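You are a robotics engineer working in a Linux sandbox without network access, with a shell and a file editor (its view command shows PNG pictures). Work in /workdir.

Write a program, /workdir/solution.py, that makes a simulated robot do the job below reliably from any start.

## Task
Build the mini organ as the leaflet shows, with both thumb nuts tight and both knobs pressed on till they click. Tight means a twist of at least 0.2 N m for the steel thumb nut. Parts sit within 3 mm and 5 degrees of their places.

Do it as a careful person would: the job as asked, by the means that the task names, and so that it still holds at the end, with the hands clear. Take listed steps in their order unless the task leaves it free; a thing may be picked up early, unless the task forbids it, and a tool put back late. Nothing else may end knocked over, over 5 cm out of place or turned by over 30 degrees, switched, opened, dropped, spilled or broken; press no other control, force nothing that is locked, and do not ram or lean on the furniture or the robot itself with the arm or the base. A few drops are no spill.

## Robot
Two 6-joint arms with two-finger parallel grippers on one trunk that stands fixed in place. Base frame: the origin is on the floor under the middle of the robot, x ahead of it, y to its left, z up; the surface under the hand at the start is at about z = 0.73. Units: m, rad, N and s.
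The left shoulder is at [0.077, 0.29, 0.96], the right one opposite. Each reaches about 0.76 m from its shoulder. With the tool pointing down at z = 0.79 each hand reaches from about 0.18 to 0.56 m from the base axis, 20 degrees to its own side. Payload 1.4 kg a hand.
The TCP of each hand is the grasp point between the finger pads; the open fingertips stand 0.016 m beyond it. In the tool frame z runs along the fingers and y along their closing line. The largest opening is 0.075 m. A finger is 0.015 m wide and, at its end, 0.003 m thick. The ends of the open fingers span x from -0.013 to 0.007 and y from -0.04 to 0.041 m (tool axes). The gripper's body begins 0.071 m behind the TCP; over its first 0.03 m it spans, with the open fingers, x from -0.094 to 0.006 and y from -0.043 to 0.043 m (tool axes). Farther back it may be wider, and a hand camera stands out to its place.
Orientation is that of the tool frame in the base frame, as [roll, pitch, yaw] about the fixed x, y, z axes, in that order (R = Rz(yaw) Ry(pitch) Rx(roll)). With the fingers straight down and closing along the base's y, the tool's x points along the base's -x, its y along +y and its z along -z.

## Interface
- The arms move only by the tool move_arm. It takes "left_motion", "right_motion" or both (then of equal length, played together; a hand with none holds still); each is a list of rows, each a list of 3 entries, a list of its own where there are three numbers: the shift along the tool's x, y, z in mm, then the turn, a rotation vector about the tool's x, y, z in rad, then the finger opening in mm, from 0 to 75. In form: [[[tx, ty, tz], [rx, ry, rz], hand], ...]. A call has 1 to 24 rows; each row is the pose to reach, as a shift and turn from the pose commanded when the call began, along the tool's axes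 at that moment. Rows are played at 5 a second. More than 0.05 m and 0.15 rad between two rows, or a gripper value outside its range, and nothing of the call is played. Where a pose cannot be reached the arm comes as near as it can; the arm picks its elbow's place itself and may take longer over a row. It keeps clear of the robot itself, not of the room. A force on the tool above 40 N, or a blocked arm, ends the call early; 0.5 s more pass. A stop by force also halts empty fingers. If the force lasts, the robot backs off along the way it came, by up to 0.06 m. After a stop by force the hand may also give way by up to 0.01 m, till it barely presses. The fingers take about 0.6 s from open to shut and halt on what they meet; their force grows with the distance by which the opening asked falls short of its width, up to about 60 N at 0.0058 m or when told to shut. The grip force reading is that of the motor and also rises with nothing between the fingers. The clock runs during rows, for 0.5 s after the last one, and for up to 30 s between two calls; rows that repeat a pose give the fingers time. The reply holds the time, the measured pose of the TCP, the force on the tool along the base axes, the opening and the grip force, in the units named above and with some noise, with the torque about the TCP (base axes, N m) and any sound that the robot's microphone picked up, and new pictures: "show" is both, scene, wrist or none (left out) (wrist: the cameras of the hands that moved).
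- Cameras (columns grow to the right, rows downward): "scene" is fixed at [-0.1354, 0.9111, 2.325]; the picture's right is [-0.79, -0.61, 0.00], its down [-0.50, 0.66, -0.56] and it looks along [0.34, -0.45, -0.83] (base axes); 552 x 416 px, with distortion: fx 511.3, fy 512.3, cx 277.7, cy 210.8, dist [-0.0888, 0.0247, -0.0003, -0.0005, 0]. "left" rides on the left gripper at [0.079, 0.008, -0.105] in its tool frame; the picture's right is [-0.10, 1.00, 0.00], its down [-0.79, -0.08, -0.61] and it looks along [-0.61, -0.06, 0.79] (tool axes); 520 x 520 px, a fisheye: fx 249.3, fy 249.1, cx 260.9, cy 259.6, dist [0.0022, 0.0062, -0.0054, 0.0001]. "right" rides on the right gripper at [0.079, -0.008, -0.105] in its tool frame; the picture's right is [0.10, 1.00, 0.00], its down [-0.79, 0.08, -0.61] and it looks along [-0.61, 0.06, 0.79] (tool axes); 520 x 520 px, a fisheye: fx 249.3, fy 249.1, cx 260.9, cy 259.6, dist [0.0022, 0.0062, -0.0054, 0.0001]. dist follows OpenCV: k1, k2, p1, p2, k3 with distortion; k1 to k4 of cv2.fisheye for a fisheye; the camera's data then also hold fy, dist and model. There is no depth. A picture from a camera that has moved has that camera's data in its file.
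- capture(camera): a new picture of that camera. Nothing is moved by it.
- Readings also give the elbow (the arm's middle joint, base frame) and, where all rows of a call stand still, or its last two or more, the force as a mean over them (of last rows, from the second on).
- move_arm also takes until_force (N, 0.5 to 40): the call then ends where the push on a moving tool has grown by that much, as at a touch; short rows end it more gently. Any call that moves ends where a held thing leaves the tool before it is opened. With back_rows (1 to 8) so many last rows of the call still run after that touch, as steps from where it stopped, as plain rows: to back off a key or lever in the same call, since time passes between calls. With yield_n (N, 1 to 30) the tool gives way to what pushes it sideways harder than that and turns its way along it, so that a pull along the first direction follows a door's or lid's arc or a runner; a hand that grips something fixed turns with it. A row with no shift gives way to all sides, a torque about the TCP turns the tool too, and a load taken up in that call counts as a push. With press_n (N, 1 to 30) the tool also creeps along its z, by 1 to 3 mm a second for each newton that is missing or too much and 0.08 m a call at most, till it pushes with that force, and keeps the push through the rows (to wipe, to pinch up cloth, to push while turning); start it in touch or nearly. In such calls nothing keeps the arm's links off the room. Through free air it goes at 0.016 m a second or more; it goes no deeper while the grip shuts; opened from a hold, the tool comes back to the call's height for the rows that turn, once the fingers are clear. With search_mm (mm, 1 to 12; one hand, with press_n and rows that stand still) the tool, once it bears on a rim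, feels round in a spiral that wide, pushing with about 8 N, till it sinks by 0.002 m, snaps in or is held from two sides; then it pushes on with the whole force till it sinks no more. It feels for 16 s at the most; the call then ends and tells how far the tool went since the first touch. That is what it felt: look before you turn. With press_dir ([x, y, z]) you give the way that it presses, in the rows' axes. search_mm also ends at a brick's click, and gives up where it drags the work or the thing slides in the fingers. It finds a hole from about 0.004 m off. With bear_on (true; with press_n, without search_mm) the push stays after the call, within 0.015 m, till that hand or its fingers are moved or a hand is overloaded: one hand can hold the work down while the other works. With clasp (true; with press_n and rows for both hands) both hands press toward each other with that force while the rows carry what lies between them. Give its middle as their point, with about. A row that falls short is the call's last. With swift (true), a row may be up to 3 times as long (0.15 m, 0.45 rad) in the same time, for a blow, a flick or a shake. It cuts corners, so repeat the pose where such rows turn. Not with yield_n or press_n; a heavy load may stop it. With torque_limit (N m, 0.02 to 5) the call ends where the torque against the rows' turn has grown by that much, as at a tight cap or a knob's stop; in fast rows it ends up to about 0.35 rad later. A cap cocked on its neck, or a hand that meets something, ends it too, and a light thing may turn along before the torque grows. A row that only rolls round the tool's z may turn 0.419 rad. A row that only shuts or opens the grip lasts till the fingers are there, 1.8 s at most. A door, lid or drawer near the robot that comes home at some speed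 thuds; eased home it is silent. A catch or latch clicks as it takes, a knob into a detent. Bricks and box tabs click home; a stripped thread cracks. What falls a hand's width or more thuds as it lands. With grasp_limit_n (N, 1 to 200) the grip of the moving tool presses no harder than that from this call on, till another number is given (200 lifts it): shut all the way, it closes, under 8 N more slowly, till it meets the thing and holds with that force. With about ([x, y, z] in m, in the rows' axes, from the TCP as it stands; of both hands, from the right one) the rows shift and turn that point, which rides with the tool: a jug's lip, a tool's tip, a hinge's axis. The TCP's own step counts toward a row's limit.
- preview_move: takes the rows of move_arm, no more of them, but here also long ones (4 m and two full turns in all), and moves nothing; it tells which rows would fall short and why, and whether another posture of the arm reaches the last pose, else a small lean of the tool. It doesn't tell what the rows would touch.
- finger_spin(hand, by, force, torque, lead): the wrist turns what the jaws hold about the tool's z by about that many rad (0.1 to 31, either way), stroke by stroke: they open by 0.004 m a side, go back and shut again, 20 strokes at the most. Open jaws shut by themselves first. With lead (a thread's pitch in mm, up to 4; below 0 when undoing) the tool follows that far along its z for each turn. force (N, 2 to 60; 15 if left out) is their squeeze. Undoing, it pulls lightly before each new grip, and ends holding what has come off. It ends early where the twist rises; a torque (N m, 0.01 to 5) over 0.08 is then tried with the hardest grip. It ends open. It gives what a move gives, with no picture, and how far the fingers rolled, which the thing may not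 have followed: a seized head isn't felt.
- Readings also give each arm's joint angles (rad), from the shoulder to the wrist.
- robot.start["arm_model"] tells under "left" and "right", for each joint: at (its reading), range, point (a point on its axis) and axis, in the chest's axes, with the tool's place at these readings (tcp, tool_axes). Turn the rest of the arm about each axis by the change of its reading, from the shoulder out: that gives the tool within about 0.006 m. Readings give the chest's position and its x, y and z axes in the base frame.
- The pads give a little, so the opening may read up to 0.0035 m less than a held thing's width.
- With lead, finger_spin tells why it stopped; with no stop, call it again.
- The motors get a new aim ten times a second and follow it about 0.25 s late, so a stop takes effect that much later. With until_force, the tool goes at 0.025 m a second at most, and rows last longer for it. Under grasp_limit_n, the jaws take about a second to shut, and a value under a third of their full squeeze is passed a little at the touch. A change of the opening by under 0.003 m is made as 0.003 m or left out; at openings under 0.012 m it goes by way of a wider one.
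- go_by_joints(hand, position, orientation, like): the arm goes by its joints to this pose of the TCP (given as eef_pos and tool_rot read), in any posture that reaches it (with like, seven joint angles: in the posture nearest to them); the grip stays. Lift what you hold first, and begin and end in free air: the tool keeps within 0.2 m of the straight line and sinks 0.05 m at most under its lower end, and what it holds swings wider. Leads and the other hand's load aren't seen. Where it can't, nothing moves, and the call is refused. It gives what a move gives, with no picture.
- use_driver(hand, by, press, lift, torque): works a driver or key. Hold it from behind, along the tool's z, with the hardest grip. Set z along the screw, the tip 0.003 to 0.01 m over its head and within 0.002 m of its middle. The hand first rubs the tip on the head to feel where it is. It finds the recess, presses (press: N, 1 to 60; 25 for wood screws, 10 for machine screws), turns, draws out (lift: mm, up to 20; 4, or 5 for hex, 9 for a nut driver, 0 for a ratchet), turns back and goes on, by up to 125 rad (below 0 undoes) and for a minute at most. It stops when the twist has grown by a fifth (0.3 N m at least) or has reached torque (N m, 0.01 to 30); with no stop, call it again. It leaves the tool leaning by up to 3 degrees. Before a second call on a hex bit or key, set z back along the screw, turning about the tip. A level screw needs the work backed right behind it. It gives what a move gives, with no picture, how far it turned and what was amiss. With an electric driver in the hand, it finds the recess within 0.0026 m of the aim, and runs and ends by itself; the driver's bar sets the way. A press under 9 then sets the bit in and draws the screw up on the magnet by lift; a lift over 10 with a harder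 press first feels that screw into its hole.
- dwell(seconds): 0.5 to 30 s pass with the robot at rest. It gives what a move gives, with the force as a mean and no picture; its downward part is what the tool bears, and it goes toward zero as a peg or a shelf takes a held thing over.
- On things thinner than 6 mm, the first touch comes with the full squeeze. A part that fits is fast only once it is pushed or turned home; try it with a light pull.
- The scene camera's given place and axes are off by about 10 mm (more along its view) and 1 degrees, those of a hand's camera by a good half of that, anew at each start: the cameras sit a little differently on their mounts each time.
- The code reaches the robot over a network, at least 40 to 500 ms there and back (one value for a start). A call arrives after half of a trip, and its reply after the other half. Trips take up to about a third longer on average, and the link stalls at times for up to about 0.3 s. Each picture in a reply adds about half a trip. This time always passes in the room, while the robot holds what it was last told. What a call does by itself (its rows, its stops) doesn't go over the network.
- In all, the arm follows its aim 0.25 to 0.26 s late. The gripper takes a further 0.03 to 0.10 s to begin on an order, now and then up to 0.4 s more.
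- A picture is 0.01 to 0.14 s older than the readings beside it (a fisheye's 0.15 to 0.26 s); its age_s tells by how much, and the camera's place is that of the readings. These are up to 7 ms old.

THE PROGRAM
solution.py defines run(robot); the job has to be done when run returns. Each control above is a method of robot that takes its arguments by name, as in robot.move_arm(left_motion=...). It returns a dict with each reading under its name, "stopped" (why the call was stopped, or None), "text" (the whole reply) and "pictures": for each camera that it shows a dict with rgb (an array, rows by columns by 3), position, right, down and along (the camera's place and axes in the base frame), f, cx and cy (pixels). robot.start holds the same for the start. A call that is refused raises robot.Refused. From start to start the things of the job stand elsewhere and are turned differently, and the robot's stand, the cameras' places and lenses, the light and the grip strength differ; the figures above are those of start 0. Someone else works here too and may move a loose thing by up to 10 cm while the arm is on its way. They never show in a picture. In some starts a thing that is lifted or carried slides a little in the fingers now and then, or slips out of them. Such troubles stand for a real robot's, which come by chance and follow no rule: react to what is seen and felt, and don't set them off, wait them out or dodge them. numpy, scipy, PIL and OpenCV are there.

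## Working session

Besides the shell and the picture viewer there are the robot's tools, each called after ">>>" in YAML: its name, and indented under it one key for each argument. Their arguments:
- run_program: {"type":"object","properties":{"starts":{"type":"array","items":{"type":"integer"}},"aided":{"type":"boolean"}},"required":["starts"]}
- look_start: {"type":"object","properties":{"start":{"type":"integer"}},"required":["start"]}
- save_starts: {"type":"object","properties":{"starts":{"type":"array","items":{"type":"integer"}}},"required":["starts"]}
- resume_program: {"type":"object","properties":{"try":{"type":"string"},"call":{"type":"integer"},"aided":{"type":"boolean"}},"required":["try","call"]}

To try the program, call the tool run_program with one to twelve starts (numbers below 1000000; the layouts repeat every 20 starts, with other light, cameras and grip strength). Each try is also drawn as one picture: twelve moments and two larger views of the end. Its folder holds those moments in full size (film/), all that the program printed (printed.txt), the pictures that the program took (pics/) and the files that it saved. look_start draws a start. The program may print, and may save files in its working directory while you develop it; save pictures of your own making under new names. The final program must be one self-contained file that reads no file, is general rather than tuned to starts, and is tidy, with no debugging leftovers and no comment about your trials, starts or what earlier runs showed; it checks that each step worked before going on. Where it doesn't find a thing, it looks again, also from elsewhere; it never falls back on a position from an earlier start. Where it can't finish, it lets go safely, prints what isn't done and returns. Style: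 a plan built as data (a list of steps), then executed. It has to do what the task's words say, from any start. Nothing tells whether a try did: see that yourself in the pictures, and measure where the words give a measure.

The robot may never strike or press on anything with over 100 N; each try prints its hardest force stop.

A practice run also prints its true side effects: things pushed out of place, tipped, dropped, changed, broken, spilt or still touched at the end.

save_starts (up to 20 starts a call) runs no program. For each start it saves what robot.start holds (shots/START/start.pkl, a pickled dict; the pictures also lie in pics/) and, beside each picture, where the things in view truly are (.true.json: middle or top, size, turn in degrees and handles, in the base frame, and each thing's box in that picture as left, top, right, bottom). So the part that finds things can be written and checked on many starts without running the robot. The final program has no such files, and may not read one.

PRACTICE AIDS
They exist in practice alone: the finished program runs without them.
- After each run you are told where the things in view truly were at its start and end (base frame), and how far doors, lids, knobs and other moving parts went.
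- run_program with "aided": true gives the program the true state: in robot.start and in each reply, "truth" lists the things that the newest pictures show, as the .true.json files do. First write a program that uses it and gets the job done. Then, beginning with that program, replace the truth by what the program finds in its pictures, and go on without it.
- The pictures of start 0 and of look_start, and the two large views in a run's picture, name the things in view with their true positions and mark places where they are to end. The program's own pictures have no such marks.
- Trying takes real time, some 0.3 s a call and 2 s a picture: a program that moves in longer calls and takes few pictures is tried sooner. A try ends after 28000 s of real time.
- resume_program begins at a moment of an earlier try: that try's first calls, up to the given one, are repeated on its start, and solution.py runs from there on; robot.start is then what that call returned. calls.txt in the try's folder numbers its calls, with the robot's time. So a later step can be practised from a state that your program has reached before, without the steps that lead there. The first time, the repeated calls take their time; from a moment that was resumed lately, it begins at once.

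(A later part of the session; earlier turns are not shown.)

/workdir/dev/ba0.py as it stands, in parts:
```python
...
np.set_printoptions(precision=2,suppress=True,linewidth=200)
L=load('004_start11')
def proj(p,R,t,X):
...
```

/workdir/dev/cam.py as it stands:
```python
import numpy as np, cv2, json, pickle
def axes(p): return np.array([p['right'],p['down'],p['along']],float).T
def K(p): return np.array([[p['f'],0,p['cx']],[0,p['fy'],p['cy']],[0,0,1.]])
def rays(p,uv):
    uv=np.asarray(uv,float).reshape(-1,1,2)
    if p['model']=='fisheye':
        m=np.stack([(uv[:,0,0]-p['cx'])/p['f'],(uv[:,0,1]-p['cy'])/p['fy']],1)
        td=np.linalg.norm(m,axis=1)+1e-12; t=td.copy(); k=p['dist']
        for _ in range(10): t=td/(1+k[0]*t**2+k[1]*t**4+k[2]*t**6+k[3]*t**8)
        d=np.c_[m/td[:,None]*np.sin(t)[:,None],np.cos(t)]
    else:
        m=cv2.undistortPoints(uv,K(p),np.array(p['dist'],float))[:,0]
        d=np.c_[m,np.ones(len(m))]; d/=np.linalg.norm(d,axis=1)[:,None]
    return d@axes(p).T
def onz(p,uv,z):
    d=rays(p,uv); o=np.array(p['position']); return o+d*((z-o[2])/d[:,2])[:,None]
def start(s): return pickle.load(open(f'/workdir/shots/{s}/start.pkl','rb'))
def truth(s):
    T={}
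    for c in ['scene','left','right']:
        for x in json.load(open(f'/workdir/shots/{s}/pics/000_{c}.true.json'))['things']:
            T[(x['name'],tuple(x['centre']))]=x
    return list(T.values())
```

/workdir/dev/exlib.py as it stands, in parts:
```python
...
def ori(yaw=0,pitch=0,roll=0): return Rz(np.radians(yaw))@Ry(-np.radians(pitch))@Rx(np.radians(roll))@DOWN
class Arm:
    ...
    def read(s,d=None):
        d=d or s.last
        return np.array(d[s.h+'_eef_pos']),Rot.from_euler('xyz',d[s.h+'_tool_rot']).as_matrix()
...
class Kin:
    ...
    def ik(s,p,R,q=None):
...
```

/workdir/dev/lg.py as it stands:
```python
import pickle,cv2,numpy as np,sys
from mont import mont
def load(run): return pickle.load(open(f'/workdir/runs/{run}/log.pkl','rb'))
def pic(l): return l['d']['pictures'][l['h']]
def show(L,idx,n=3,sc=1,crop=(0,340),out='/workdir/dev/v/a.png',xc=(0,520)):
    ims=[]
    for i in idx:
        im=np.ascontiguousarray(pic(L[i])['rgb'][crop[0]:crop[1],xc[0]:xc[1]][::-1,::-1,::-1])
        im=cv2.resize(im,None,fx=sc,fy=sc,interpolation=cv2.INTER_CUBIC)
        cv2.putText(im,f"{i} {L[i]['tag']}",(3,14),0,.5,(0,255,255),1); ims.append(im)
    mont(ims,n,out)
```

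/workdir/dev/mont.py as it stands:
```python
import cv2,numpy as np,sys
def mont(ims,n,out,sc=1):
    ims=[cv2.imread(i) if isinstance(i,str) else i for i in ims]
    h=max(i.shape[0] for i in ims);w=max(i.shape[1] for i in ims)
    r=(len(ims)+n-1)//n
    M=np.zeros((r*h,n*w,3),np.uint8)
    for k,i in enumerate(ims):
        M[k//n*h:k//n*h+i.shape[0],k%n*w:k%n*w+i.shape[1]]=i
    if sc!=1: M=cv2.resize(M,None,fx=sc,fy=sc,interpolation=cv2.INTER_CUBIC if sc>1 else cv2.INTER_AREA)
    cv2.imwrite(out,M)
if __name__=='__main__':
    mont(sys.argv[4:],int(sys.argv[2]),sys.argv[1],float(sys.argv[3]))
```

```bash
mkdir -p /workdir/src; cd /workdir/src; cat > 10_geometry.py <<'E'
# ---------------------------------------------------------------- poses (4 x 4 matrices, millimetres)

DEG = np.pi / 180
UP = np.array([0., 0., 1.])


def rot(vector):
    return cv2.Rodrigues(np.array(vector, float))[0]


def rotvec(matrix):
    return Rotation.from_matrix(matrix[:3, :3]).as_rotvec()


def pose(place=(0, 0, 0), axes=None):
    out = np.eye(4)
    out[:3, 3] = place
    if axes is not None:
        out[:3, :3] = axes[:3, :3]
    return out


def shift(x=0., y=0., z=0.):
    return pose((x, y, z))


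def turn(x=0., y=0., z=0.):
    return pose(axes=rot((x, y, z)))


def inverse(frame):
    return pose(-frame[:3, :3].T @ frame[:3, 3], frame[:3, :3].T)


def apply(frame, points):
    return np.asarray(points, float) @ frame[:3, :3].T + frame[:3, 3]


def nudged(frame, step):
    """The frame after a shift and turn (six numbers) along its own axes."""
    return frame @ pose(step[:3], rot(step[3:]))


def offset(frame, other):
    """The shift and turn, along the frame's own axes, that lead to the other frame."""
    between = inverse(frame) @ other
    return np.r_[between[:3, 3], rotvec(between)]


def blend(frame, other, share):
    return nudged(frame, offset(frame, other) * share)


def unit(vectors):
    vectors = np.asarray(vectors, float)
    return vectors / (np.linalg.norm(vectors, axis=-1, keepdims=True) + 1e-12)


def length(vector):
    return float(np.linalg.norm(vector))


def wrapped(angle):
    return (angle + np.pi) % (2 * np.pi) - np.pi


def heading(frame):
    return float(np.arctan2(frame[1, 0], frame[0, 0]))


def lean(frame):
    return float(np.arccos(np.clip(frame[2, 2], -1, 1)))


def flat(x, y, z, yaw):
    return shift(x, y, z) @ turn(z=yaw)


# ---------------------------------------------------------------- shapes

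class Solid:
    """A convex piece of a thing: its planes, and its edges with the normals on both sides."""

    def __init__(self, corners, paint, traced=True):
        self.corners = np.array(corners, float)
        self.paint, self.traced = paint, traced
        hull = ConvexHull(self.corners)
        self.planes = np.unique(np.round(hull.equations, 5), axis=0)
        self.edges = []
        for i, others in enumerate(hull.neighbors):
            for j in others[others > i]:
                first, second = hull.equations[i, :3], hull.equations[j, :3]
                if first @ second < 0.9999:
                    ends = np.intersect1d(hull.simplices[i], hull.simplices[j])
                    self.edges.append((*self.corners[ends], first, second))

    def distance(self, points):
        """How far the points lie outside, at least; below zero inside."""
        return (points @ self.planes[:, :3].T + self.planes[:, 3]).max(-1)

    def entry(self, eye, points, swell):
        """The share of the way from the eye to each point at which the swollen solid is met."""
        at_eye = self.planes[:, :3] @ eye + self.planes[:, 3] - swell
        rate = (points - eye) @ self.planes[:, :3].T + 1e-12
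        share = -at_eye / rate
        enter = np.where(rate < 0, share, 0).max(1).clip(0)
        leave = np.where(rate > 0, share, np.inf).min(1)
        return np.where(enter < leave, enter, np.inf)


def box(xs, ys, zs, paint, traced=True):
    return Solid([(x, y, z) for x in xs for y in ys for z in zs], paint, traced)


def post(x, y, rings, paint, sides=20, traced=True):
    """An upright round solid, given by rings of (height, radius)."""
    angles = np.arange(sides) * 2 * np.pi / sides
    wider = 1 + (np.pi / sides) ** 2 / 3
    return Solid([(x + wider * r * np.cos(a), y + wider * r * np.sin(a), z)
                  for z, r in rings for a in angles], paint, traced)


class Shape:
    """A thing made of convex solids, with sample points along the edges that can show in a picture."""

    def __init__(self, solids, spacing=3.):
        self.solids = solids
        self.corners = np.vstack([solid.corners for solid in solids])
        self.low, self.high = self.corners.min(0), self.corners.max(0)
        rows = [np.zeros((0, 13))]
        for number, solid in enumerate(solids):
            for start, end, first, second in solid.edges if solid.traced else ():
                count = max(1, round(length(end - start) / spacing))
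                points = start + np.outer((np.arange(count) + 0.5) / count, end - start)
                points = points[self.is_crease(solid, points, first, second)]
                rest = np.r_[unit(end - start), first, second, number]
                rows.append(np.c_[points, np.tile(rest, (len(points), 1))])
        rows = np.vstack(rows)
        self.points, self.along, self.first, self.second = np.split(rows[:, :12], 4, axis=1)
        self.owner = rows[:, 12].astype(int)
        self.sharp = (self.first * self.second).sum(1) < 0.75

    def is_crease(self, solid, points, first, second):
        """False where another solid of the same paint carries a face on beyond the edge."""
        keep = np.ones(len(points), bool)
        for other in self.solids:
            if other is not solid and other.paint == solid.paint:
                for side in (first - second, second - first):
                    keep &= other.distance(points + 0.2 * unit(side)) > 0
        return keep

    def distance(self, points):
        return np.min([solid.distance(points) for solid in self.solids], axis=0)

    def entries(self, eye, points, swell=0.):
        return np.array([solid.entry(eye, points, swell) for solid in self.solids])

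    def hides(self, eye, points, swell):
        return self.entries(eye, points, swell).min(0) < 1

    def edges_seen(self, eye):
        """The samples that show from the eye, and which of them lie on an outline."""
        sight = eye - self.points
        one, two = (sight * self.first).sum(1) > 0, (sight * self.second).sum(1) > 0
        index = np.flatnonzero((one != two) | (one & two & self.sharp))
        index = index[~self.hides(eye, self.points[index], -0.1)]
        return index, (one != two)[index]
E
cd ../dev; cat > fitcase.py <<'E'
import numpy as np, cv2, pickle,sys
from scipy.spatial import ConvexHull
from scipy.spatial.transform import Rotation
exec(open('../src/10_geometry.py').read())
from lg import *
import cam
np.set_printoptions(precision=2,suppress=True,linewidth=200)
def proj(p,Y):
    r=np.hypot(Y[:,0],Y[:,1])+1e-9; th=np.arctan2(r,Y[:,2]); k=p['dist']
    td=th*(1+k[0]*th**2+k[1]*th**4+k[2]*th**6+k[3]*th**8)
    return np.c_[p['cx']+p['f']*td*Y[:,0]/r,p['cy']+p['fy']*td*Y[:,1]/r]
def campose(p): return pose(np.array(p['position'])*1000,Rotation.from_matrix(cam.axes(p)).as_matrix())
P0=dict(xb=92,xf=-92,yo=118,yi=94.5,zr=42,zf=36,xs=32,floor=12,rail0=39,rail1=51,zrail=20,lip0=-91,lip1=-86,zlip=24,back=86,back1=92,zback=42,rib=-28,ribd=9.2,ribw=1.3,riby=70.5,zrib=15,sx=62,sy=106,sr=3,px=73,py=66,pr=5,pz=16)
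def case(P):
    g=type('g',(),P); S=[]
    for s in (1,-1):
        S+=[box((g.xs,g.xb),(s*g.yi,s*g.yo),(0,g.zr),'wood'),box((g.xf,g.xs),(s*g.yi,s*g.yo),(0,g.zf),'wood')]
        for d in (1,-1): S+=[box((g.rib+d*g.ribd-g.ribw,g.rib+d*g.ribd+g.ribw),(s*g.riby,s*g.yi),(g.floor,g.zrib),'black')]
        S+=[post(g.sx,s*g.sy,[(g.zr,g.sr),(60,g.sr),(62,1.8)],'steel',12),post(g.px,s*g.py,[(g.floor,g.pr),(g.pz,g.pr)],'black',12)]
    S+=[box((g.xf,g.xb),(-g.yi,g.yi),(0,g.floor),'floor'),box((g.rail0,g.rail1),(-g.yi,g.yi),(g.floor,g.zrail),'felt'),box((g.lip0,g.lip1),(-g.yi,g.yi),(g.floor,g.zlip),'red'),box((g.back,g.back1),(-g.yi,g.yi),(g.floor,g.zback),'grey')]
    return S
def search(p,uv,n,R,mask=None):
    im=p.setdefault('f32',cv2.GaussianBlur(p['rgb'].astype(np.float32),(0,0),.6))
    s=np.arange(-R-1,R+1.01,.5); t=np.c_[-n[:,1],n[:,0]]
    pr=0
    for o in (-1.5,0,1.5):
        xy=(uv[:,None]+n[:,None]*s[None,:,None]+o*t[:,None]).astype(np.float32)
        pr=pr+cv2.remap(im,xy[...,0],xy[...,1],cv2.INTER_CUBIC)/3
    g=np.linalg.norm(pr[:,2:]-pr[:,:-2],axis=2); s=s[1:-1]
    pk=(g[:,1:-1]>=g[:,2:])&(g[:,1:-1]>g[:,:-2])
    sc=np.where(pk,np.sqrt(g[:,1:-1])*np.exp(-.5*(s[1:-1]/R)**2),0)
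    k=sc.argmax(1)+1;i=np.arange(len(k))
    a,b,c=g[i,k-1],g[i,k],g[i,k+1]
    d=s[k]+.25*(a-c)/np.minimum(a-2*b+c,-1e-6)
    return np.where(sc.max(1)>0,d,0),np.where(sc.max(1)>0,b,0)
def fingermask():
    m=np.zeros((520,520),np.uint8); cv2.circle(m,(260,260),275,1,-1)
    cv2.fillPoly(m,[np.array([(192,226),(212,226),(216,370),(268,370),(268,340),(330,335),(324,216),(345,212),(425,290),(445,340),(380,520),(180,520),(100,340)])],0)
    m[:4]=0;m[-4:]=0;m[:,:4]=0;m[:,-4:]=0
    return m
FM=fingermask()
def observe(p,T,sh,R,mask=FM):
    Ti=inverse(T); idx,out=sh.edges_seen(T[:3,3])
    uv=proj(p,apply(Ti,sh.points[idx])); ok=(uv>0).all(1)&(uv<519).all(1)
    ok[ok]=mask[uv[ok,1].astype(int),uv[ok,0].astype(int)]>0
    idx=idx[ok];uv=uv[ok]
    t=unit(proj(p,apply(Ti,sh.points[idx]+.1*sh.along[idx]))-uv); n=np.c_[-t[:,1],t[:,0]]
    d,g=search(p,uv,n,R)
    return idx,uv,n,d,g
def jac(p,T,X,uv,n):
    return np.array([((proj(p,apply(inverse(nudged(T,e)),X))-uv)*n).sum(1)/e.sum() for e in np.diag([.01]*3+[1e-4]*3)]).T
def fit(p,T,sh,Rs=(14,14,10,10,7,7,5,5,3,3,2,2)):
    for R in Rs:
        idx,uv,n,d,g=observe(p,T,sh,R); J=jac(p,T,sh.points[idx],uv,n); x=np.zeros(6)
        for _ in range(5):
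            w=np.minimum(g/8,1)**2/(1+((d-J@x)/(R/4))**2)**2
            x=np.linalg.solve(J.T@(J*w[:,None])+np.diag([.1]*3+[100]*3)*R,J.T@(w*d))
        T=nudged(T,x)
    return T,np.mean((abs(d)<.7)&(g>3)),len(d)
def overlay(p,items,sc=2,crop=(0,360),xc=(0,520),mask=FM):
    im=cv2.resize(np.ascontiguousarray((255*(p['rgb'][...,::-1]/255.)**.7).astype(np.uint8)),None,fx=sc,fy=sc,interpolation=cv2.INTER_CUBIC)
    for T,sh in items:
        idx,uv,n,d,g=observe(p,T,sh,2,mask)
        for q,dd,gg in zip(uv,d,g):
            cv2.circle(im,tuple(np.round(((q+.5)*sc-.5)*8).astype(int)),8,(0,255,0) if abs(dd)<.7 and gg>3 else (255,0,255),-1,cv2.LINE_AA,3)
    return np.ascontiguousarray(im[int(crop[0]*sc):int(crop[1]*sc),int(xc[0]*sc):int(xc[1]*sc)][::-1,::-1])
if __name__=='__main__':
    L=load('004_start11'); sh=Shape(case(P0)); C=shift(385,123,738); res={}
    for i in [1]+list(range(12,35)):
        p=pic(L[i]); T0=inverse(C)@campose(p); tcp=np.array(L[i]['d']['left_eef_pos'])*1000-C[:3,3]
        best=None
        for a in ((-2,-2,-1),(0,0,0),(-3,-4,-1),(0,-3,0),(-3,0,0)):
            T=pose(tcp)@turn(*np.radians(a))@pose(-tcp)@T0
            r=fit(p,T,sh)
            if best is None or r[1]>best[1]: best=r
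        T=best[0];res[i]=T;E=T@inverse(T0)
        print(i,L[i]['tag'],round(best[1],2),best[2],'rot',np.degrees(rotvec(E)),'tcp',apply(E,tcp)-tcp)
    pickle.dump(res,open('poses11.pkl','wb'))
    mont([overlay(pic(L[i]),[(res[i],sh)],1.8,(0,300)) for i in (14,20,26,32)],2,'v/a.png')
E
time python3 fitcase.py
```

```text
1 over_0_0 0.72 1260 rot [-2.67 -2.1  -0.23] tcp [ 7.84 -4.68 -2.67]
12 case_0_20 0.51 734 rot [-1.39 -2.15 -0.76] tcp [ 8.68 -6.1  -4.59]
13 case_0_0 0.23 859 rot [-5.15 -5.2  -1.23] tcp [-5.58  5.92  0.9 ]
14 case_0_0 0.28 1088 rot [-1.48  2.08 -0.06] tcp [-3.78 -3.47 -3.86]
15 case_0_30 0.65 339 rot [-2.41 -2.14 -1.12] tcp [3.92 2.79 5.04]
16 case_0_35 0.43 670 rot [ -0.37 -10.57   0.59] tcp [-0.7  -6.42 -1.06]
17 case_0_35 0.38 1117 rot [-2.02 -1.99 -0.59] tcp [-0.71 -2.2   1.66]
18 case_0_30 0.8 423 rot [-1.82 -2.6  -1.05] tcp [ 3.45 -6.47  6.24]
19 case_0_35 0.35 760 rot [-2.13  5.95 -1.06] tcp [ 5.07 -4.27 -1.47]
20 case_0_35 0.37 1144 rot [-2.38 -6.11 -1.3 ] tcp [ 0.89  1.38 -1.96]
21 case_0_30 0.75 438 rot [-1.92 -2.79 -1.29] tcp [ 4.41 -5.43  6.48]
22 case_0_35 0.32 723 rot [-1.37 -0.67 -0.56] tcp [ 3.1  -0.14 -2.97]
23 case_0_35 0.37 1211 rot [-1.95 -6.52 -1.47] tcp [-5.58 -1.08  2.65]
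24 case_-60_20 0.7 693 rot [-1.97 -1.12 -0.57] tcp [  0.42 -11.5    1.63]
25 case_-60_30 0.62 865 rot [-1.7  -2.04 -0.86] tcp [-2.11 -9.87  6.58]
26 case_-90_20 0.67 706 rot [-1.45 -1.14 -0.36] tcp [ -3.89 -12.2    1.38]
27 case_-90_30 0.7 886 rot [-1.28 -2.06 -0.58] tcp [-4.46 -9.27  4.63]
28 case_-120_20 0.7 682 rot [-1.29 -1.35 -0.38] tcp [-6.84 -9.87  0.83]
29 case_-120_30 0.67 1206 rot [-2.18 -1.73 -0.38] tcp [-6.05 -3.7   1.64]
30 case_-20_10 0.62 1207 rot [-2.51 -1.65 -0.47] tcp [ 4.08 -9.2   2.49]
31 case_60_20 0.68 749 rot [-1.91 -2.84 -0.88] tcp [5.81 0.46 1.86]
32 case_60_30 0.63 893 rot [-0.47 -1.65  0.38] tcp [ 7.46 -3.79  0.24]
33 case_90_20 0.73 723 rot [-1.43 -2.68 -0.58] tcp [4.79 3.15 0.49]
34 white_0_0 0.73 1121 rot [-1.52 -2.82 -0.43] tcp [ 7.25 -3.21 -2.05]
real	0m18.808s
user	0m18.136s
sys	0m0.748s
```

View /workdir/dev/v/a.png

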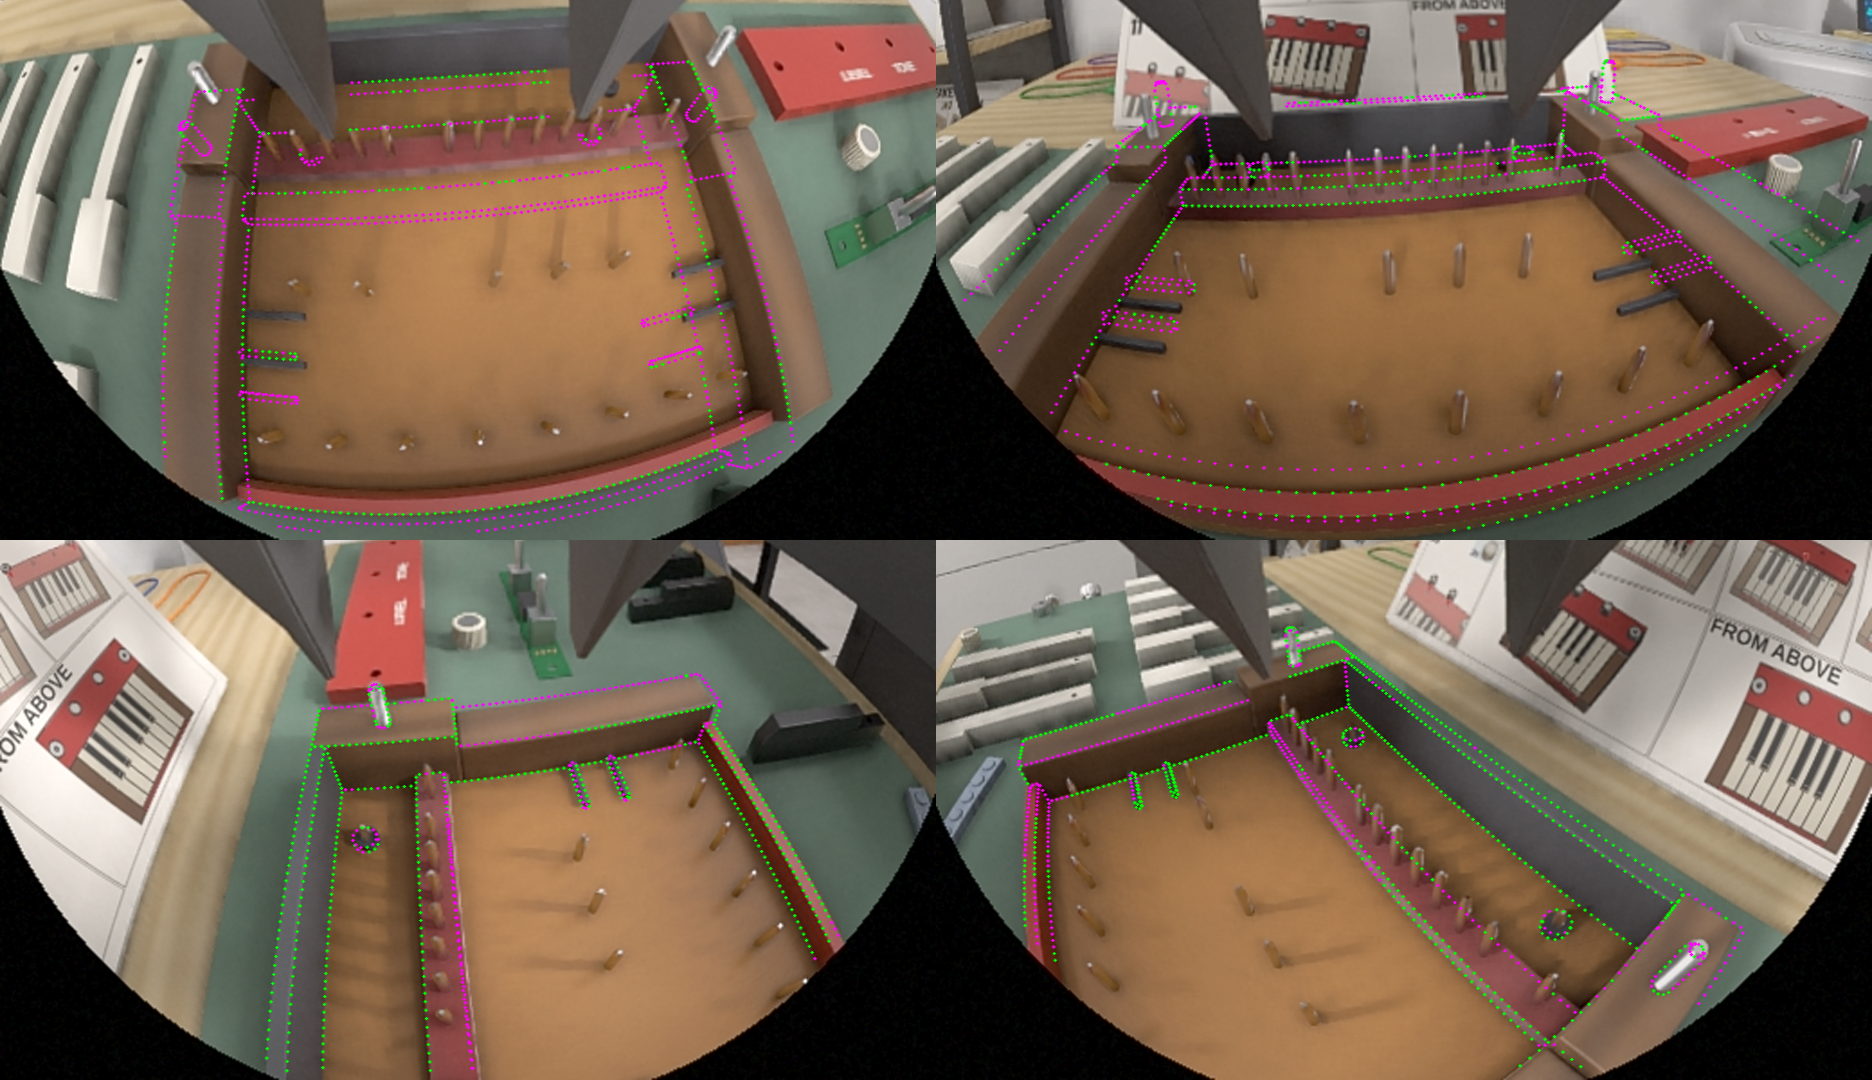

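```bash
cd /workdir/dev; cat > fitcase2.py <<'E'
from fitcase import *
from exlib import Kin
from scipy.optimize import least_squares
np.set_printoptions(precision=2,suppress=True,linewidth=200)
def toolpose(d,h): return pose(np.array(d[h+'_eef_pos'])*1000,Rotation.from_euler('xyz',d[h+'_tool_rot']).as_matrix())
def joints(d,h): return np.array(d[h+'_joint angles'])[[0,1,3,4,5,6]]
def refine(views,make,P,free,Rs=(3,2,2,1.5),prior=None,spacing=3.):
    # views: list of [p,T]
    for R in Rs:
        S=make(P); sh=Shape(S,spacing)
        # motion of each sample point per unit parameter
        dX={}
        for k in free:
            S2=make({**P,k:P[k]+.01}); D=np.zeros_like(sh.points)
            for j,(a,b) in enumerate(zip(S,S2)):
                if np.allclose(a.corners,b.corners,atol=1e-7): continue
                m=np.flatnonzero(sh.owner==j); dv=(b.corners-a.corners)/.01
                for e in a.edges:
                    u=e[1]-e[0]; s=(sh.points[m]-e[0])@u/(u@u); on=np.linalg.norm(sh.points[m]-e[0]-s[:,None]*u,axis=1)<1e-6
                    i0=np.argmin(np.linalg.norm(a.corners-e[0],axis=1));i1=np.argmin(np.linalg.norm(a.corners-e[1],axis=1))
                    D[m[on]]=np.outer(1-s[on],dv[i0])+np.outer(s[on],dv[i1])
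            dX[k]=D
        N=6*len(views)+len(free);Js=[];ds=[];gs=[]
        for v,(p,T) in enumerate(views):
            idx,uv,n,d,g=observe(p,T,sh,R); J=np.zeros((len(d),N)); J[:,6*v:6*v+6]=jac(p,T,sh.points[idx],uv,n)
            for j,k in enumerate(free): J[:,6*len(views)+j]=((proj(p,apply(inverse(T),sh.points[idx]+.01*dX[k][idx]))-uv)*n).sum(1)/.01
            Js.append(J);ds.append(d);gs.append(g)
        J=np.vstack(Js);d=np.concatenate(ds);g=np.concatenate(gs);x=np.zeros(N)
        reg=np.r_[np.tile(prior if prior is not None else [.01]*3+[10]*3,len(views)),[.3]*len(free)]
        for _ in range(6):
            w=np.minimum(g/8,1)**2/(1+((d-J@x)/(R/3))**2)**2
            H=J.T@(J*w[:,None])+np.diag(reg); x=np.linalg.solve(H,J.T@(w*d))
        for v in range(len(views)): views[v][1]=nudged(views[v][1],x[6*v:6*v+6])
        for j,k in enumerate(free): P[k]+=x[6*len(views)+j]
        print('rms',np.sqrt((w*d*d).sum()/w.sum()).round(3),'inl',np.mean((abs(d)<.7)&(g>3)).round(3))
    sd=np.sqrt(np.diag(np.linalg.inv(H)))[6*len(views):]
    print({k:(round(float(P[k]),2),round(float(s),2)) for k,s in zip(free,sd)})
    return P
if __name__=='__main__':
    L=load('004_start11'); K=Kin(cam.start(11),'left'); C=shift(385,123,738); res=pickle.load(open('poses11.pkl','rb'))
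    def fk(q):
        x,R=K.fk(q); return pose(x*1000,R)
    def pred(x,i):
        d=L[i]['d'];q=joints(d,'left')
        return nudged(np.eye(4),x[12:18])@fk(q+x[:6])@inverse(fk(q))@nudged(campose(pic(L[i])),x[6:12])
    sig=np.r_[[.03]*6,[4]*3,[.01]*3,[3]*3,[.003]*3]
    def solve(good):
        s=least_squares(lambda x:np.r_[np.concatenate([offset(pred(x*sig,i),C@res[i])*[1,1,1,200,200,200] for i in good]),x*.5],np.zeros(18),loss='soft_l1')
        return s.x*sig
    x=solve([1,15,18,21,24,25,26,27,28,29,30,31,33,34]); sh=Shape(case(P0))
    for i in res: res[i]=fit(pic(L[i]),inverse(C)@pred(x,i),sh,(7,7,5,5,3,3,2,2))[0]
    views=[[pic(L[i]),res[i]] for i in res]
    P=refine(views,case,dict(P0),[k for k in P0 if k not in('xb','yo','floor')],(4,3,3,2,2,1.5))
    for i,v in zip(res,views): res[i]=v[1]
    pickle.dump(res,open('poses11b.pkl','wb'))
    x=solve(list(res)); print(np.degrees(x[:6]),x[6:9],np.degrees(x[9:12]),x[12:15],np.degrees(x[15:]))
    for i in res:
        E=C@res[i]@inverse(pred(x,i)); t=toolpose(L[i]['d'],'left')[:3,3]
        print(i,joints(L[i]['d'],'left'),np.sign(joints(L[i]['d'],'left')-joints(L[i-1]['d'],'left')).astype(int),np.degrees(rotvec(E)),apply(E,t)-t)
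    sh=Shape(case(P))
    mont([overlay(pic(L[i]),[(res[i],sh)],1.8,(0,300)) for i in (14,20,26,32)],2,'v/a.png')
E
time python3 fitcase2.py
```

```text
rms 0.873 inl 0.585
rms 0.334 inl 0.781
rms 0.31 inl 0.79
rms 0.245 inl 0.813
rms 0.24 inl 0.812
rms 0.205 inl 0.82
{'xf': (-91.83, 0.13), 'yi': (94.76, 0.04), 'zr': (42.99, 0.06), 'zf': (34.54, 0.06), 'xs': (31.09, 0.11), 'rail0': (37.32, 0.08), 'rail1': (51.02, 0.08), 'zrail': (19.87, 0.06), 'lip0': (-92.35, 0.12), 'lip1': (-86.57, 0.11), 'zlip': (23.99, 0.08), 'back': (86.46, 0.08), 'back1': (92.45, 0.08), 'zback': (42.4, 0.05), 'rib': (-29.12, 0.1), 'ribd': (9.35, 0.04), 'ribw': (1.4, 0.04), 'riby': (70.75, 0.12), 'zrib': (15.27, 0.09), 'sx': (61.6, 0.1), 'sy': (106.6, 0.08), 'sr': (2.91, 0.05), 'px': (72.25, 0.1), 'py': (66.33, 0.07), 'pr': (4.92, 0.04), 'pz': (15.9, 0.13)}
[-0.08  0.81  0.28 -3.61 -0.77 -0.21] [-1.37 -0.61  6.08] [-0.1  -0.75 -0.36] [-2.16  5.16  7.58] [ 0.19 -0.63  0.05]
1 [0.35 0.66 0.99 1.5  1.57 0.35] [ 1  1 -1  1  1  1] [-0.   -0.07  0.14] [1.07 1.46 0.17]
12 [0.41 0.63 1.32 0.88 1.71 0.39] [-1 -1  1  1  1  1] [ 0.07  0.06 -0.14] [ 0.1  -1.06  0.11]
13 [0.35 1.25 0.5  1.42 1.57 0.35] [-1  1 -1  1 -1 -1] [-1.23 -5.9  -0.21] [-2.74  0.51  5.08]
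14 [0.39 0.84 1.22 1.07 1.57 0.39] [ 1 -1  1 -1  0  1] [ 1.61 -2.73  0.14] [ 1.63 -5.12  1.29]
15 [0.53 0.82 1.29 0.56 1.82 0.47] [ 1 -1  1 -1  1  1] [ 0.02  0.22 -0.02] [ 0.53  0.93 -0.3 ]
16 [0.62 0.6  1.72 0.31 1.91 0.53] [ 1 -1  1 -1  1  1] [ 0.01  0.39 -0.15] [ 0.17  0.25 -0.35]
17 [0.75 0.44 2.04 0.19 1.97 0.65] [ 1 -1  1 -1  1  1] [ 0.02  0.15 -0.06] [ 0.1   0.57 -0.02]
18 [0.4  0.69 1.53 0.42 1.77 0.35] [-1  1 -1  1 -1 -1] [ 0.02  0.22 -0.08] [-0.1  -0.27 -0.62]
19 [0.47 0.48 1.93 0.19 1.83 0.39] [ 1 -1  1 -1  1  1] [ 0.04  0.29 -0.01] [ 0.23  0.35 -0.46]
20 [0.58 0.31 2.26 0.06 1.89 0.49] [ 1 -1  1 -1  1  1] [ 0.03  0.05 -0.02] [-0.22  0.06 -0.05]
21 [0.25 0.61 1.68 0.35 1.7  0.22] [-1  1 -1  1 -1 -1] [-0.05  0.07 -0.07] [-0.44 -0.45 -0.13]
22 [0.3  0.39 2.07 0.1  1.74 0.24] [ 1 -1  1 -1  1  1] [-0.09  0.21 -0.05] [ 0.09  0.34 -0.39]
23 [ 0.38  0.19  2.41 -0.04  1.78  0.31] [ 1 -1  1 -1  1  1] [-0.09 -0.02 -0.06] [-0.21 -0.09 -0.78]
24 [ 0.53  0.66  1.5   0.67  1.41 -0.49] [ 1  1 -1  1 -1 -1] [-0.11 -0.02  0.18] [ 0.83  0.73 -0.1 ]
25 [ 0.39  0.46  1.86  0.39  1.26 -0.59] [-1 -1  1 -1 -1 -1] [-0.11  0.07 -0.02] [-0.43 -0.32 -0.24]
26 [ 0.58  0.62  1.56  0.77  1.28 -0.96] [ 1  1 -1  1  1 -1] [ 0.09 -0.14  0.24] [-0.04 -0.2   0.18]
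27 [ 0.36  0.55  1.7   0.69  1.09 -1.16] [-1 -1  1 -1 -1 -1] [ 0.01 -0.1   0.19] [-0.37  0.13  0.36]
28 [ 0.6   0.56  1.64  0.91  1.22 -1.48] [ 1  1 -1  1  1 -1] [ 0.07 -0.1   0.17] [-0.23 -0.2   0.1 ]
29 [ 0.36  0.68  1.48  1.07  1.06 -1.75] [-1  1 -1  1 -1 -1] [-0.05  0.03 -0.03] [0.21 0.32 0.25]
30 [0.49 0.46 1.73 0.77 1.59 0.14] [ 1 -1  1 -1  1  1] [-0.1  -0.23  0.21] [ 1.1  -0.12 -0.04]
31 [0.33 0.58 1.61 0.88 1.91 1.36] [-1  1 -1  1  1  1] [ 0.04 -0.07 -0.14] [-0.17 -0.62  0.21]
32 [0.52 0.64 1.54 0.96 2.09 1.57] [ 1  1 -1  1  1  1] [ 0.22 -0.    0.07] [ 0.04 -0.76  0.22]
33 [0.33 0.54 1.7  1.03 1.9  1.92] [-1 -1  1  1 -1  1] [ 0.05 -0.12 -0.05] [ 0.3  -0.42  0.33]
34 [-0.05  0.59  1.36  1.18  1.57 -0.04] [-1  1 -1  1 -1 -1] [-0.02 -0.2  -0.15] [ 1.01 -1.    0.78]
real	0m11.188s
user	0m12.257s
sys	0m0.620s
```

View /workdir/dev/v/a.png

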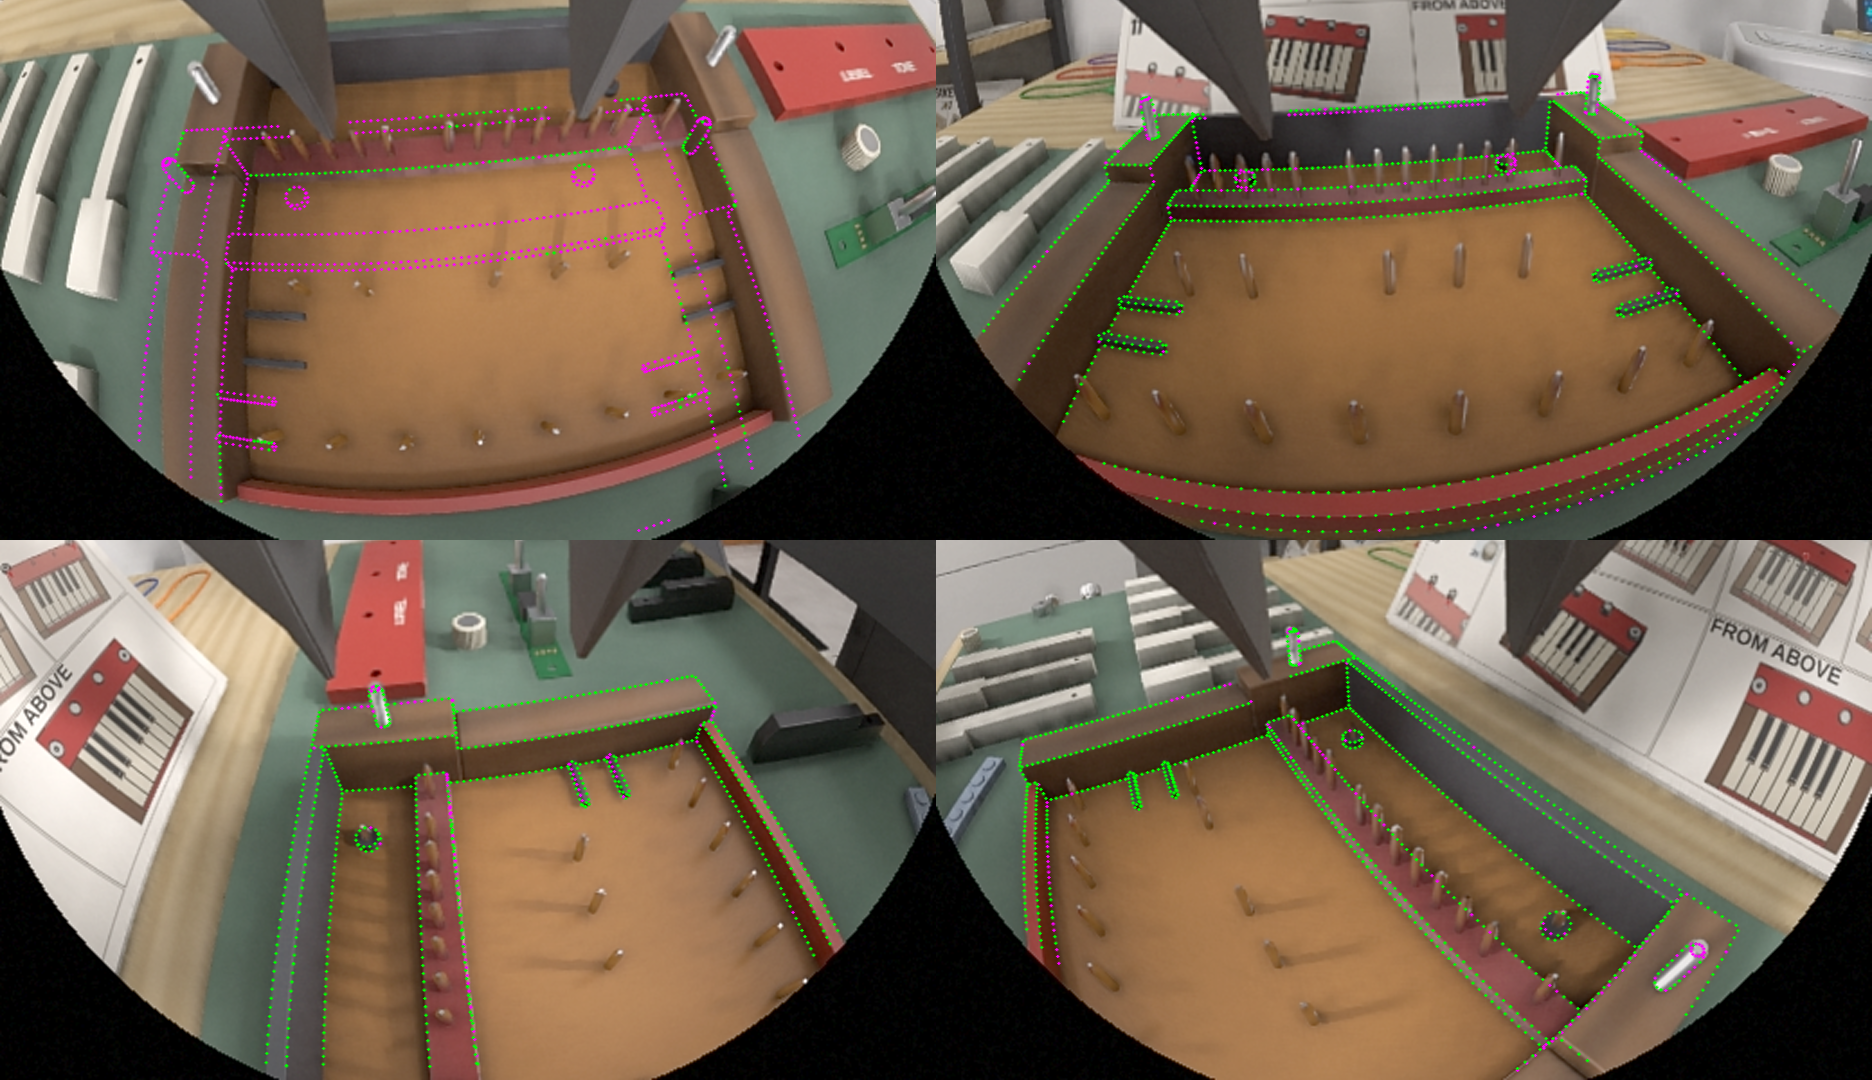

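```bash
cd /workdir; sed -n 12,18p runs/004_start11/printed.txt; sed -n 12,17p runs/004_start11/calls.txt; cd dev; python3 - <<'E'
from fitcase2 import *
L=load('004_start11')
for i in (12,13,14,15):
    p=pic(L[i]);d=L[i]['d']
    print(i,p['age_s'],d['t'],(inverse(toolpose(d,'left'))@campose(p))[:3,3],d['left_mean force'],d['left_contact_force'],d['left_wrist_torque'],d['left_joint angles'])
C=shift(385,123,738); sh=Shape(case(P0))
for i,r,t in ((14,[-0.84,2.21,-0.33],[-15.19,7.13,-17.77]),(13,[-3.73,-5.82,-0.54],[7.13,-3.72,0.35])):
    p=pic(L[i]);T0=campose(p);T=pose(T0[:3,3]+t,rot(np.radians(r))@T0[:3,:3])
    T,s,n=fit(p,inverse(C)@T,sh,(7,7,5,5,3,3,2,2));E=C@T@inverse(T0);tc=toolpose(L[i]['d'],'left')[:3,3]
    print(i,s,np.degrees(rotvec(E)),apply(E,tc)-tc)
E
```

```text
leaf_-21_50 left cmd [0.6089 0.003  0.8611] err mm [0.5 0.4 2.6] deg [-0.16 -0.26  0.15] F [-0.7, 1.6, 0.9] gap 0.075 None
case_0_20 left cmd [0.485 0.123 0.9  ] err mm [ 0.2  0.1 -2.7] deg [0.3  0.29 0.02] F [1.3, -2.0, -0.8] gap 0.075 None
case_0_0 left cmd [0.505 0.123 0.83 ] err mm [ -5.1   1.3 -10.8] deg [0.78 1.6  0.08] F [-0.2, -0.2, -0.7] gap 0.075 None
case_0_0 left cmd [0.445 0.123 0.83 ] err mm [0.4 1.5 2.9] deg [-0.09 -0.69 -0.09] F [-5.2, 2.6, 0.1] gap 0.075 None
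case_0_30 left cmd [0.525 0.053 0.83 ] err mm [1.3 0.6 2.3] deg [-0.33  0.03  0.13] F [0.4, 0.9, 0.6] gap 0.075 None
case_0_35 left cmd [0.465 0.053 0.83 ] err mm [ 0.4 -0.6 -2.5] deg [ 0.08  0.39 -0.15] F [1.0, -0.6, -0.2] gap 0.075 None
case_0_35 left cmd [0.385 0.053 0.815] err mm [-0.6  0.3 -2. ] deg [ 0.17  0.62 -0.09] F [1.7, -1.3, -0.9] gap 0.075 None
12 24.5 s move_arm
13 26.8 s move_arm
14 28.9 s move_arm
15 30.6 s move_arm
16 32.9 s move_arm
17 34.6 s move_arm
12 0.227 26.8 [  79.28    7.71 -105.16] [2.78, -1.2, -0.29] [1.3, -2.0, -0.8] [0.02, 0.0, -0.02] [0.408, 0.627, 0.0, 1.323, 0.878, 1.709, 0.386]
13 0.203 28.9 [  79.06    7.95 -104.93] [2.16, -0.99, -0.51] [-0.2, -0.2, -0.7] [0.04, 0.0, 0.02] [0.349, 1.251, 0.0, 0.499, 1.422, 1.574, 0.351]
14 0.222 30.6 [  79.26    7.8  -104.97] [-1.58, 0.71, -0.33] [-5.2, 2.6, 0.1] [0.0, -0.03, 0.02] [0.389, 0.841, 0.0, 1.218, 1.07, 1.574, 0.387]
15 0.229 32.9 [  79.21    7.99 -104.82] [-0.65, 0.76, 0.7] [0.4, 0.9, 0.6] [-0.03, -0.07, -0.04] [0.527, 0.824, 0.0, 1.29, 0.564, 1.822, 0.471]
14 0.5797101449275363 [-1.19  2.01 -0.05] [-19.53   5.86 -20.34]
13 0.6598837209302325 [-2.75 -5.97 -0.29] [ 16.44 -13.12   9.56]
```

```bash
cd /workdir; cat dev/exlib.py > solution.py; cat >> solution.py <<'E'
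import time,os
def run(robot):
    log=[]; T0=time.time(); print('wall',T0,os.cpu_count(),os.getcwd(),os.uname())
    L=Arm(robot,'left',log);R=Arm(robot,'right',log)
    for a in (L,R): a.k=Kin(robot.start,a.h)
    def smooth(a,p,Q,n,tag,g=None,hold=0,**kw):
        g=a.g if g is None else g
        dp=a.R.T@(np.array(p)-a.p); dr=Rot.from_matrix(a.R.T@Q).as_rotvec()
        n=int(max(n,np.ceil(np.linalg.norm(dp)*1.6/.045),np.ceil(np.linalg.norm(dr)*1.6/.14)))
        s=list(.5-.5*np.cos(np.pi*np.arange(1,n+1)/n))+[1.]*hold
        t=time.time()
        d=robot.move_arm(**{a.h+'_motion':[[(dp*1000*f).tolist(),(dr*f).tolist(),g] for f in s]},**kw)
        a.p=np.array(p,float);a.R=Q;a.g=g;a.last=d
        log.append(dict(tag=tag,h=a.h,p=a.p.copy(),R=Q.copy(),d=dict(d),n=len(s),wall=time.time()-t))
    def dwell(a,s=.5):
        t=time.time();d=robot.dwell(seconds=s);log.append(dict(tag='dwell',h=a.h,p=a.p.copy(),R=a.R.copy(),d=dict(d),n=0,wall=time.time()-t))
    def cap(a,tag='cap'):
        t=time.time();d=robot.capture(camera=a.h);log.append(dict(tag=tag,h=a.h,p=a.p.copy(),R=a.R.copy(),d=dict(d),n=0,wall=time.time()-t))
    cx,cy=robot.start['truth'][0]['centre'][:2]
    try:
        if cy>0.1:
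            smooth(R,[0.30,-0.30,0.96],ori(),8,'park')
            smooth(L,[0.43,0.123,0.85],ori(),8,'dyn');dwell(L);dwell(L)
            for p,n in (([0.495,0.123,0.83],2),([0.435,0.123,0.83],2),([0.495,0.123,0.83],8),([0.435,0.123,0.83],8),([0.3,0.4,0.83],9),([0.435,0.123,0.83],16)):
                smooth(L,p,ori(),n,'dyn',show='wrist');dwell(L);cap(L);dwell(L);dwell(L,3);cap(L)
            for ax in range(3):
                for sg in (1,-1):
                    for k in range(8): smooth(L,L.p+np.eye(3)[ax]*sg*.001,L.R,1,f'step{ax}')
                    cap(L)
        elif cy>0:
            smooth(L,[0.40,0.35,0.98],ori(0,50),10,'fing')
            smooth(R,[0.40,-0.3,0.98],ori(0,50),10,'fing')
            for a in (L,R):
                for g in (75,50,25,12,0): smooth(a,a.p,a.R,1,'fing',g=g,hold=3,show='wrist')
            smooth(L,[0.40,0.10,0.90],ori(0,0),10,'side',g=30)
            smooth(R,[0.40,-0.06,0.96],ori(70,50),10,'side',g=75,hold=4,show='wrist')
            for yaw in (-40,-90,-130,0,50):
                smooth(L,[0.40,0.10,0.90],ori(yaw,0),8,'side',hold=3); cap(R,'side')
        else:
            rng=np.random.default_rng(1)
            for a,sg in ((L,1),(R,-1)):
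                for k in range(14):
                    while True:
                        p=np.array([rng.uniform(.3,.56),cy+sg*rng.uniform(0,.4),rng.uniform(.85,.93)]);Q=ori(rng.uniform(-80,80)-sg*20,rng.uniform(-5,25),0)
                        sol=[a.k.ik(a.p+(p-a.p)*f,a.R@Rot.from_rotvec(Rot.from_matrix(a.R.T@Q).as_rotvec()*f).as_matrix()) for f in (.25,.5,.75,1)]
                        if all(s[1]<1e-4 and s[0][2]>.7 for s in sol) and np.linalg.norm(Rot.from_matrix(a.R.T@Q).as_rotvec())<1.6: break
                    smooth(a,p,Q,10,'rand',hold=4,show='wrist')
                smooth(a,[.3,sg*.4,.93],ori(),10,'park')
    finally:
        pickle.dump(log,open('log.pkl','wb'))
        print('\n'*1500,'wall',T0,time.time()-T0)
E
```

```text
(no output)
```

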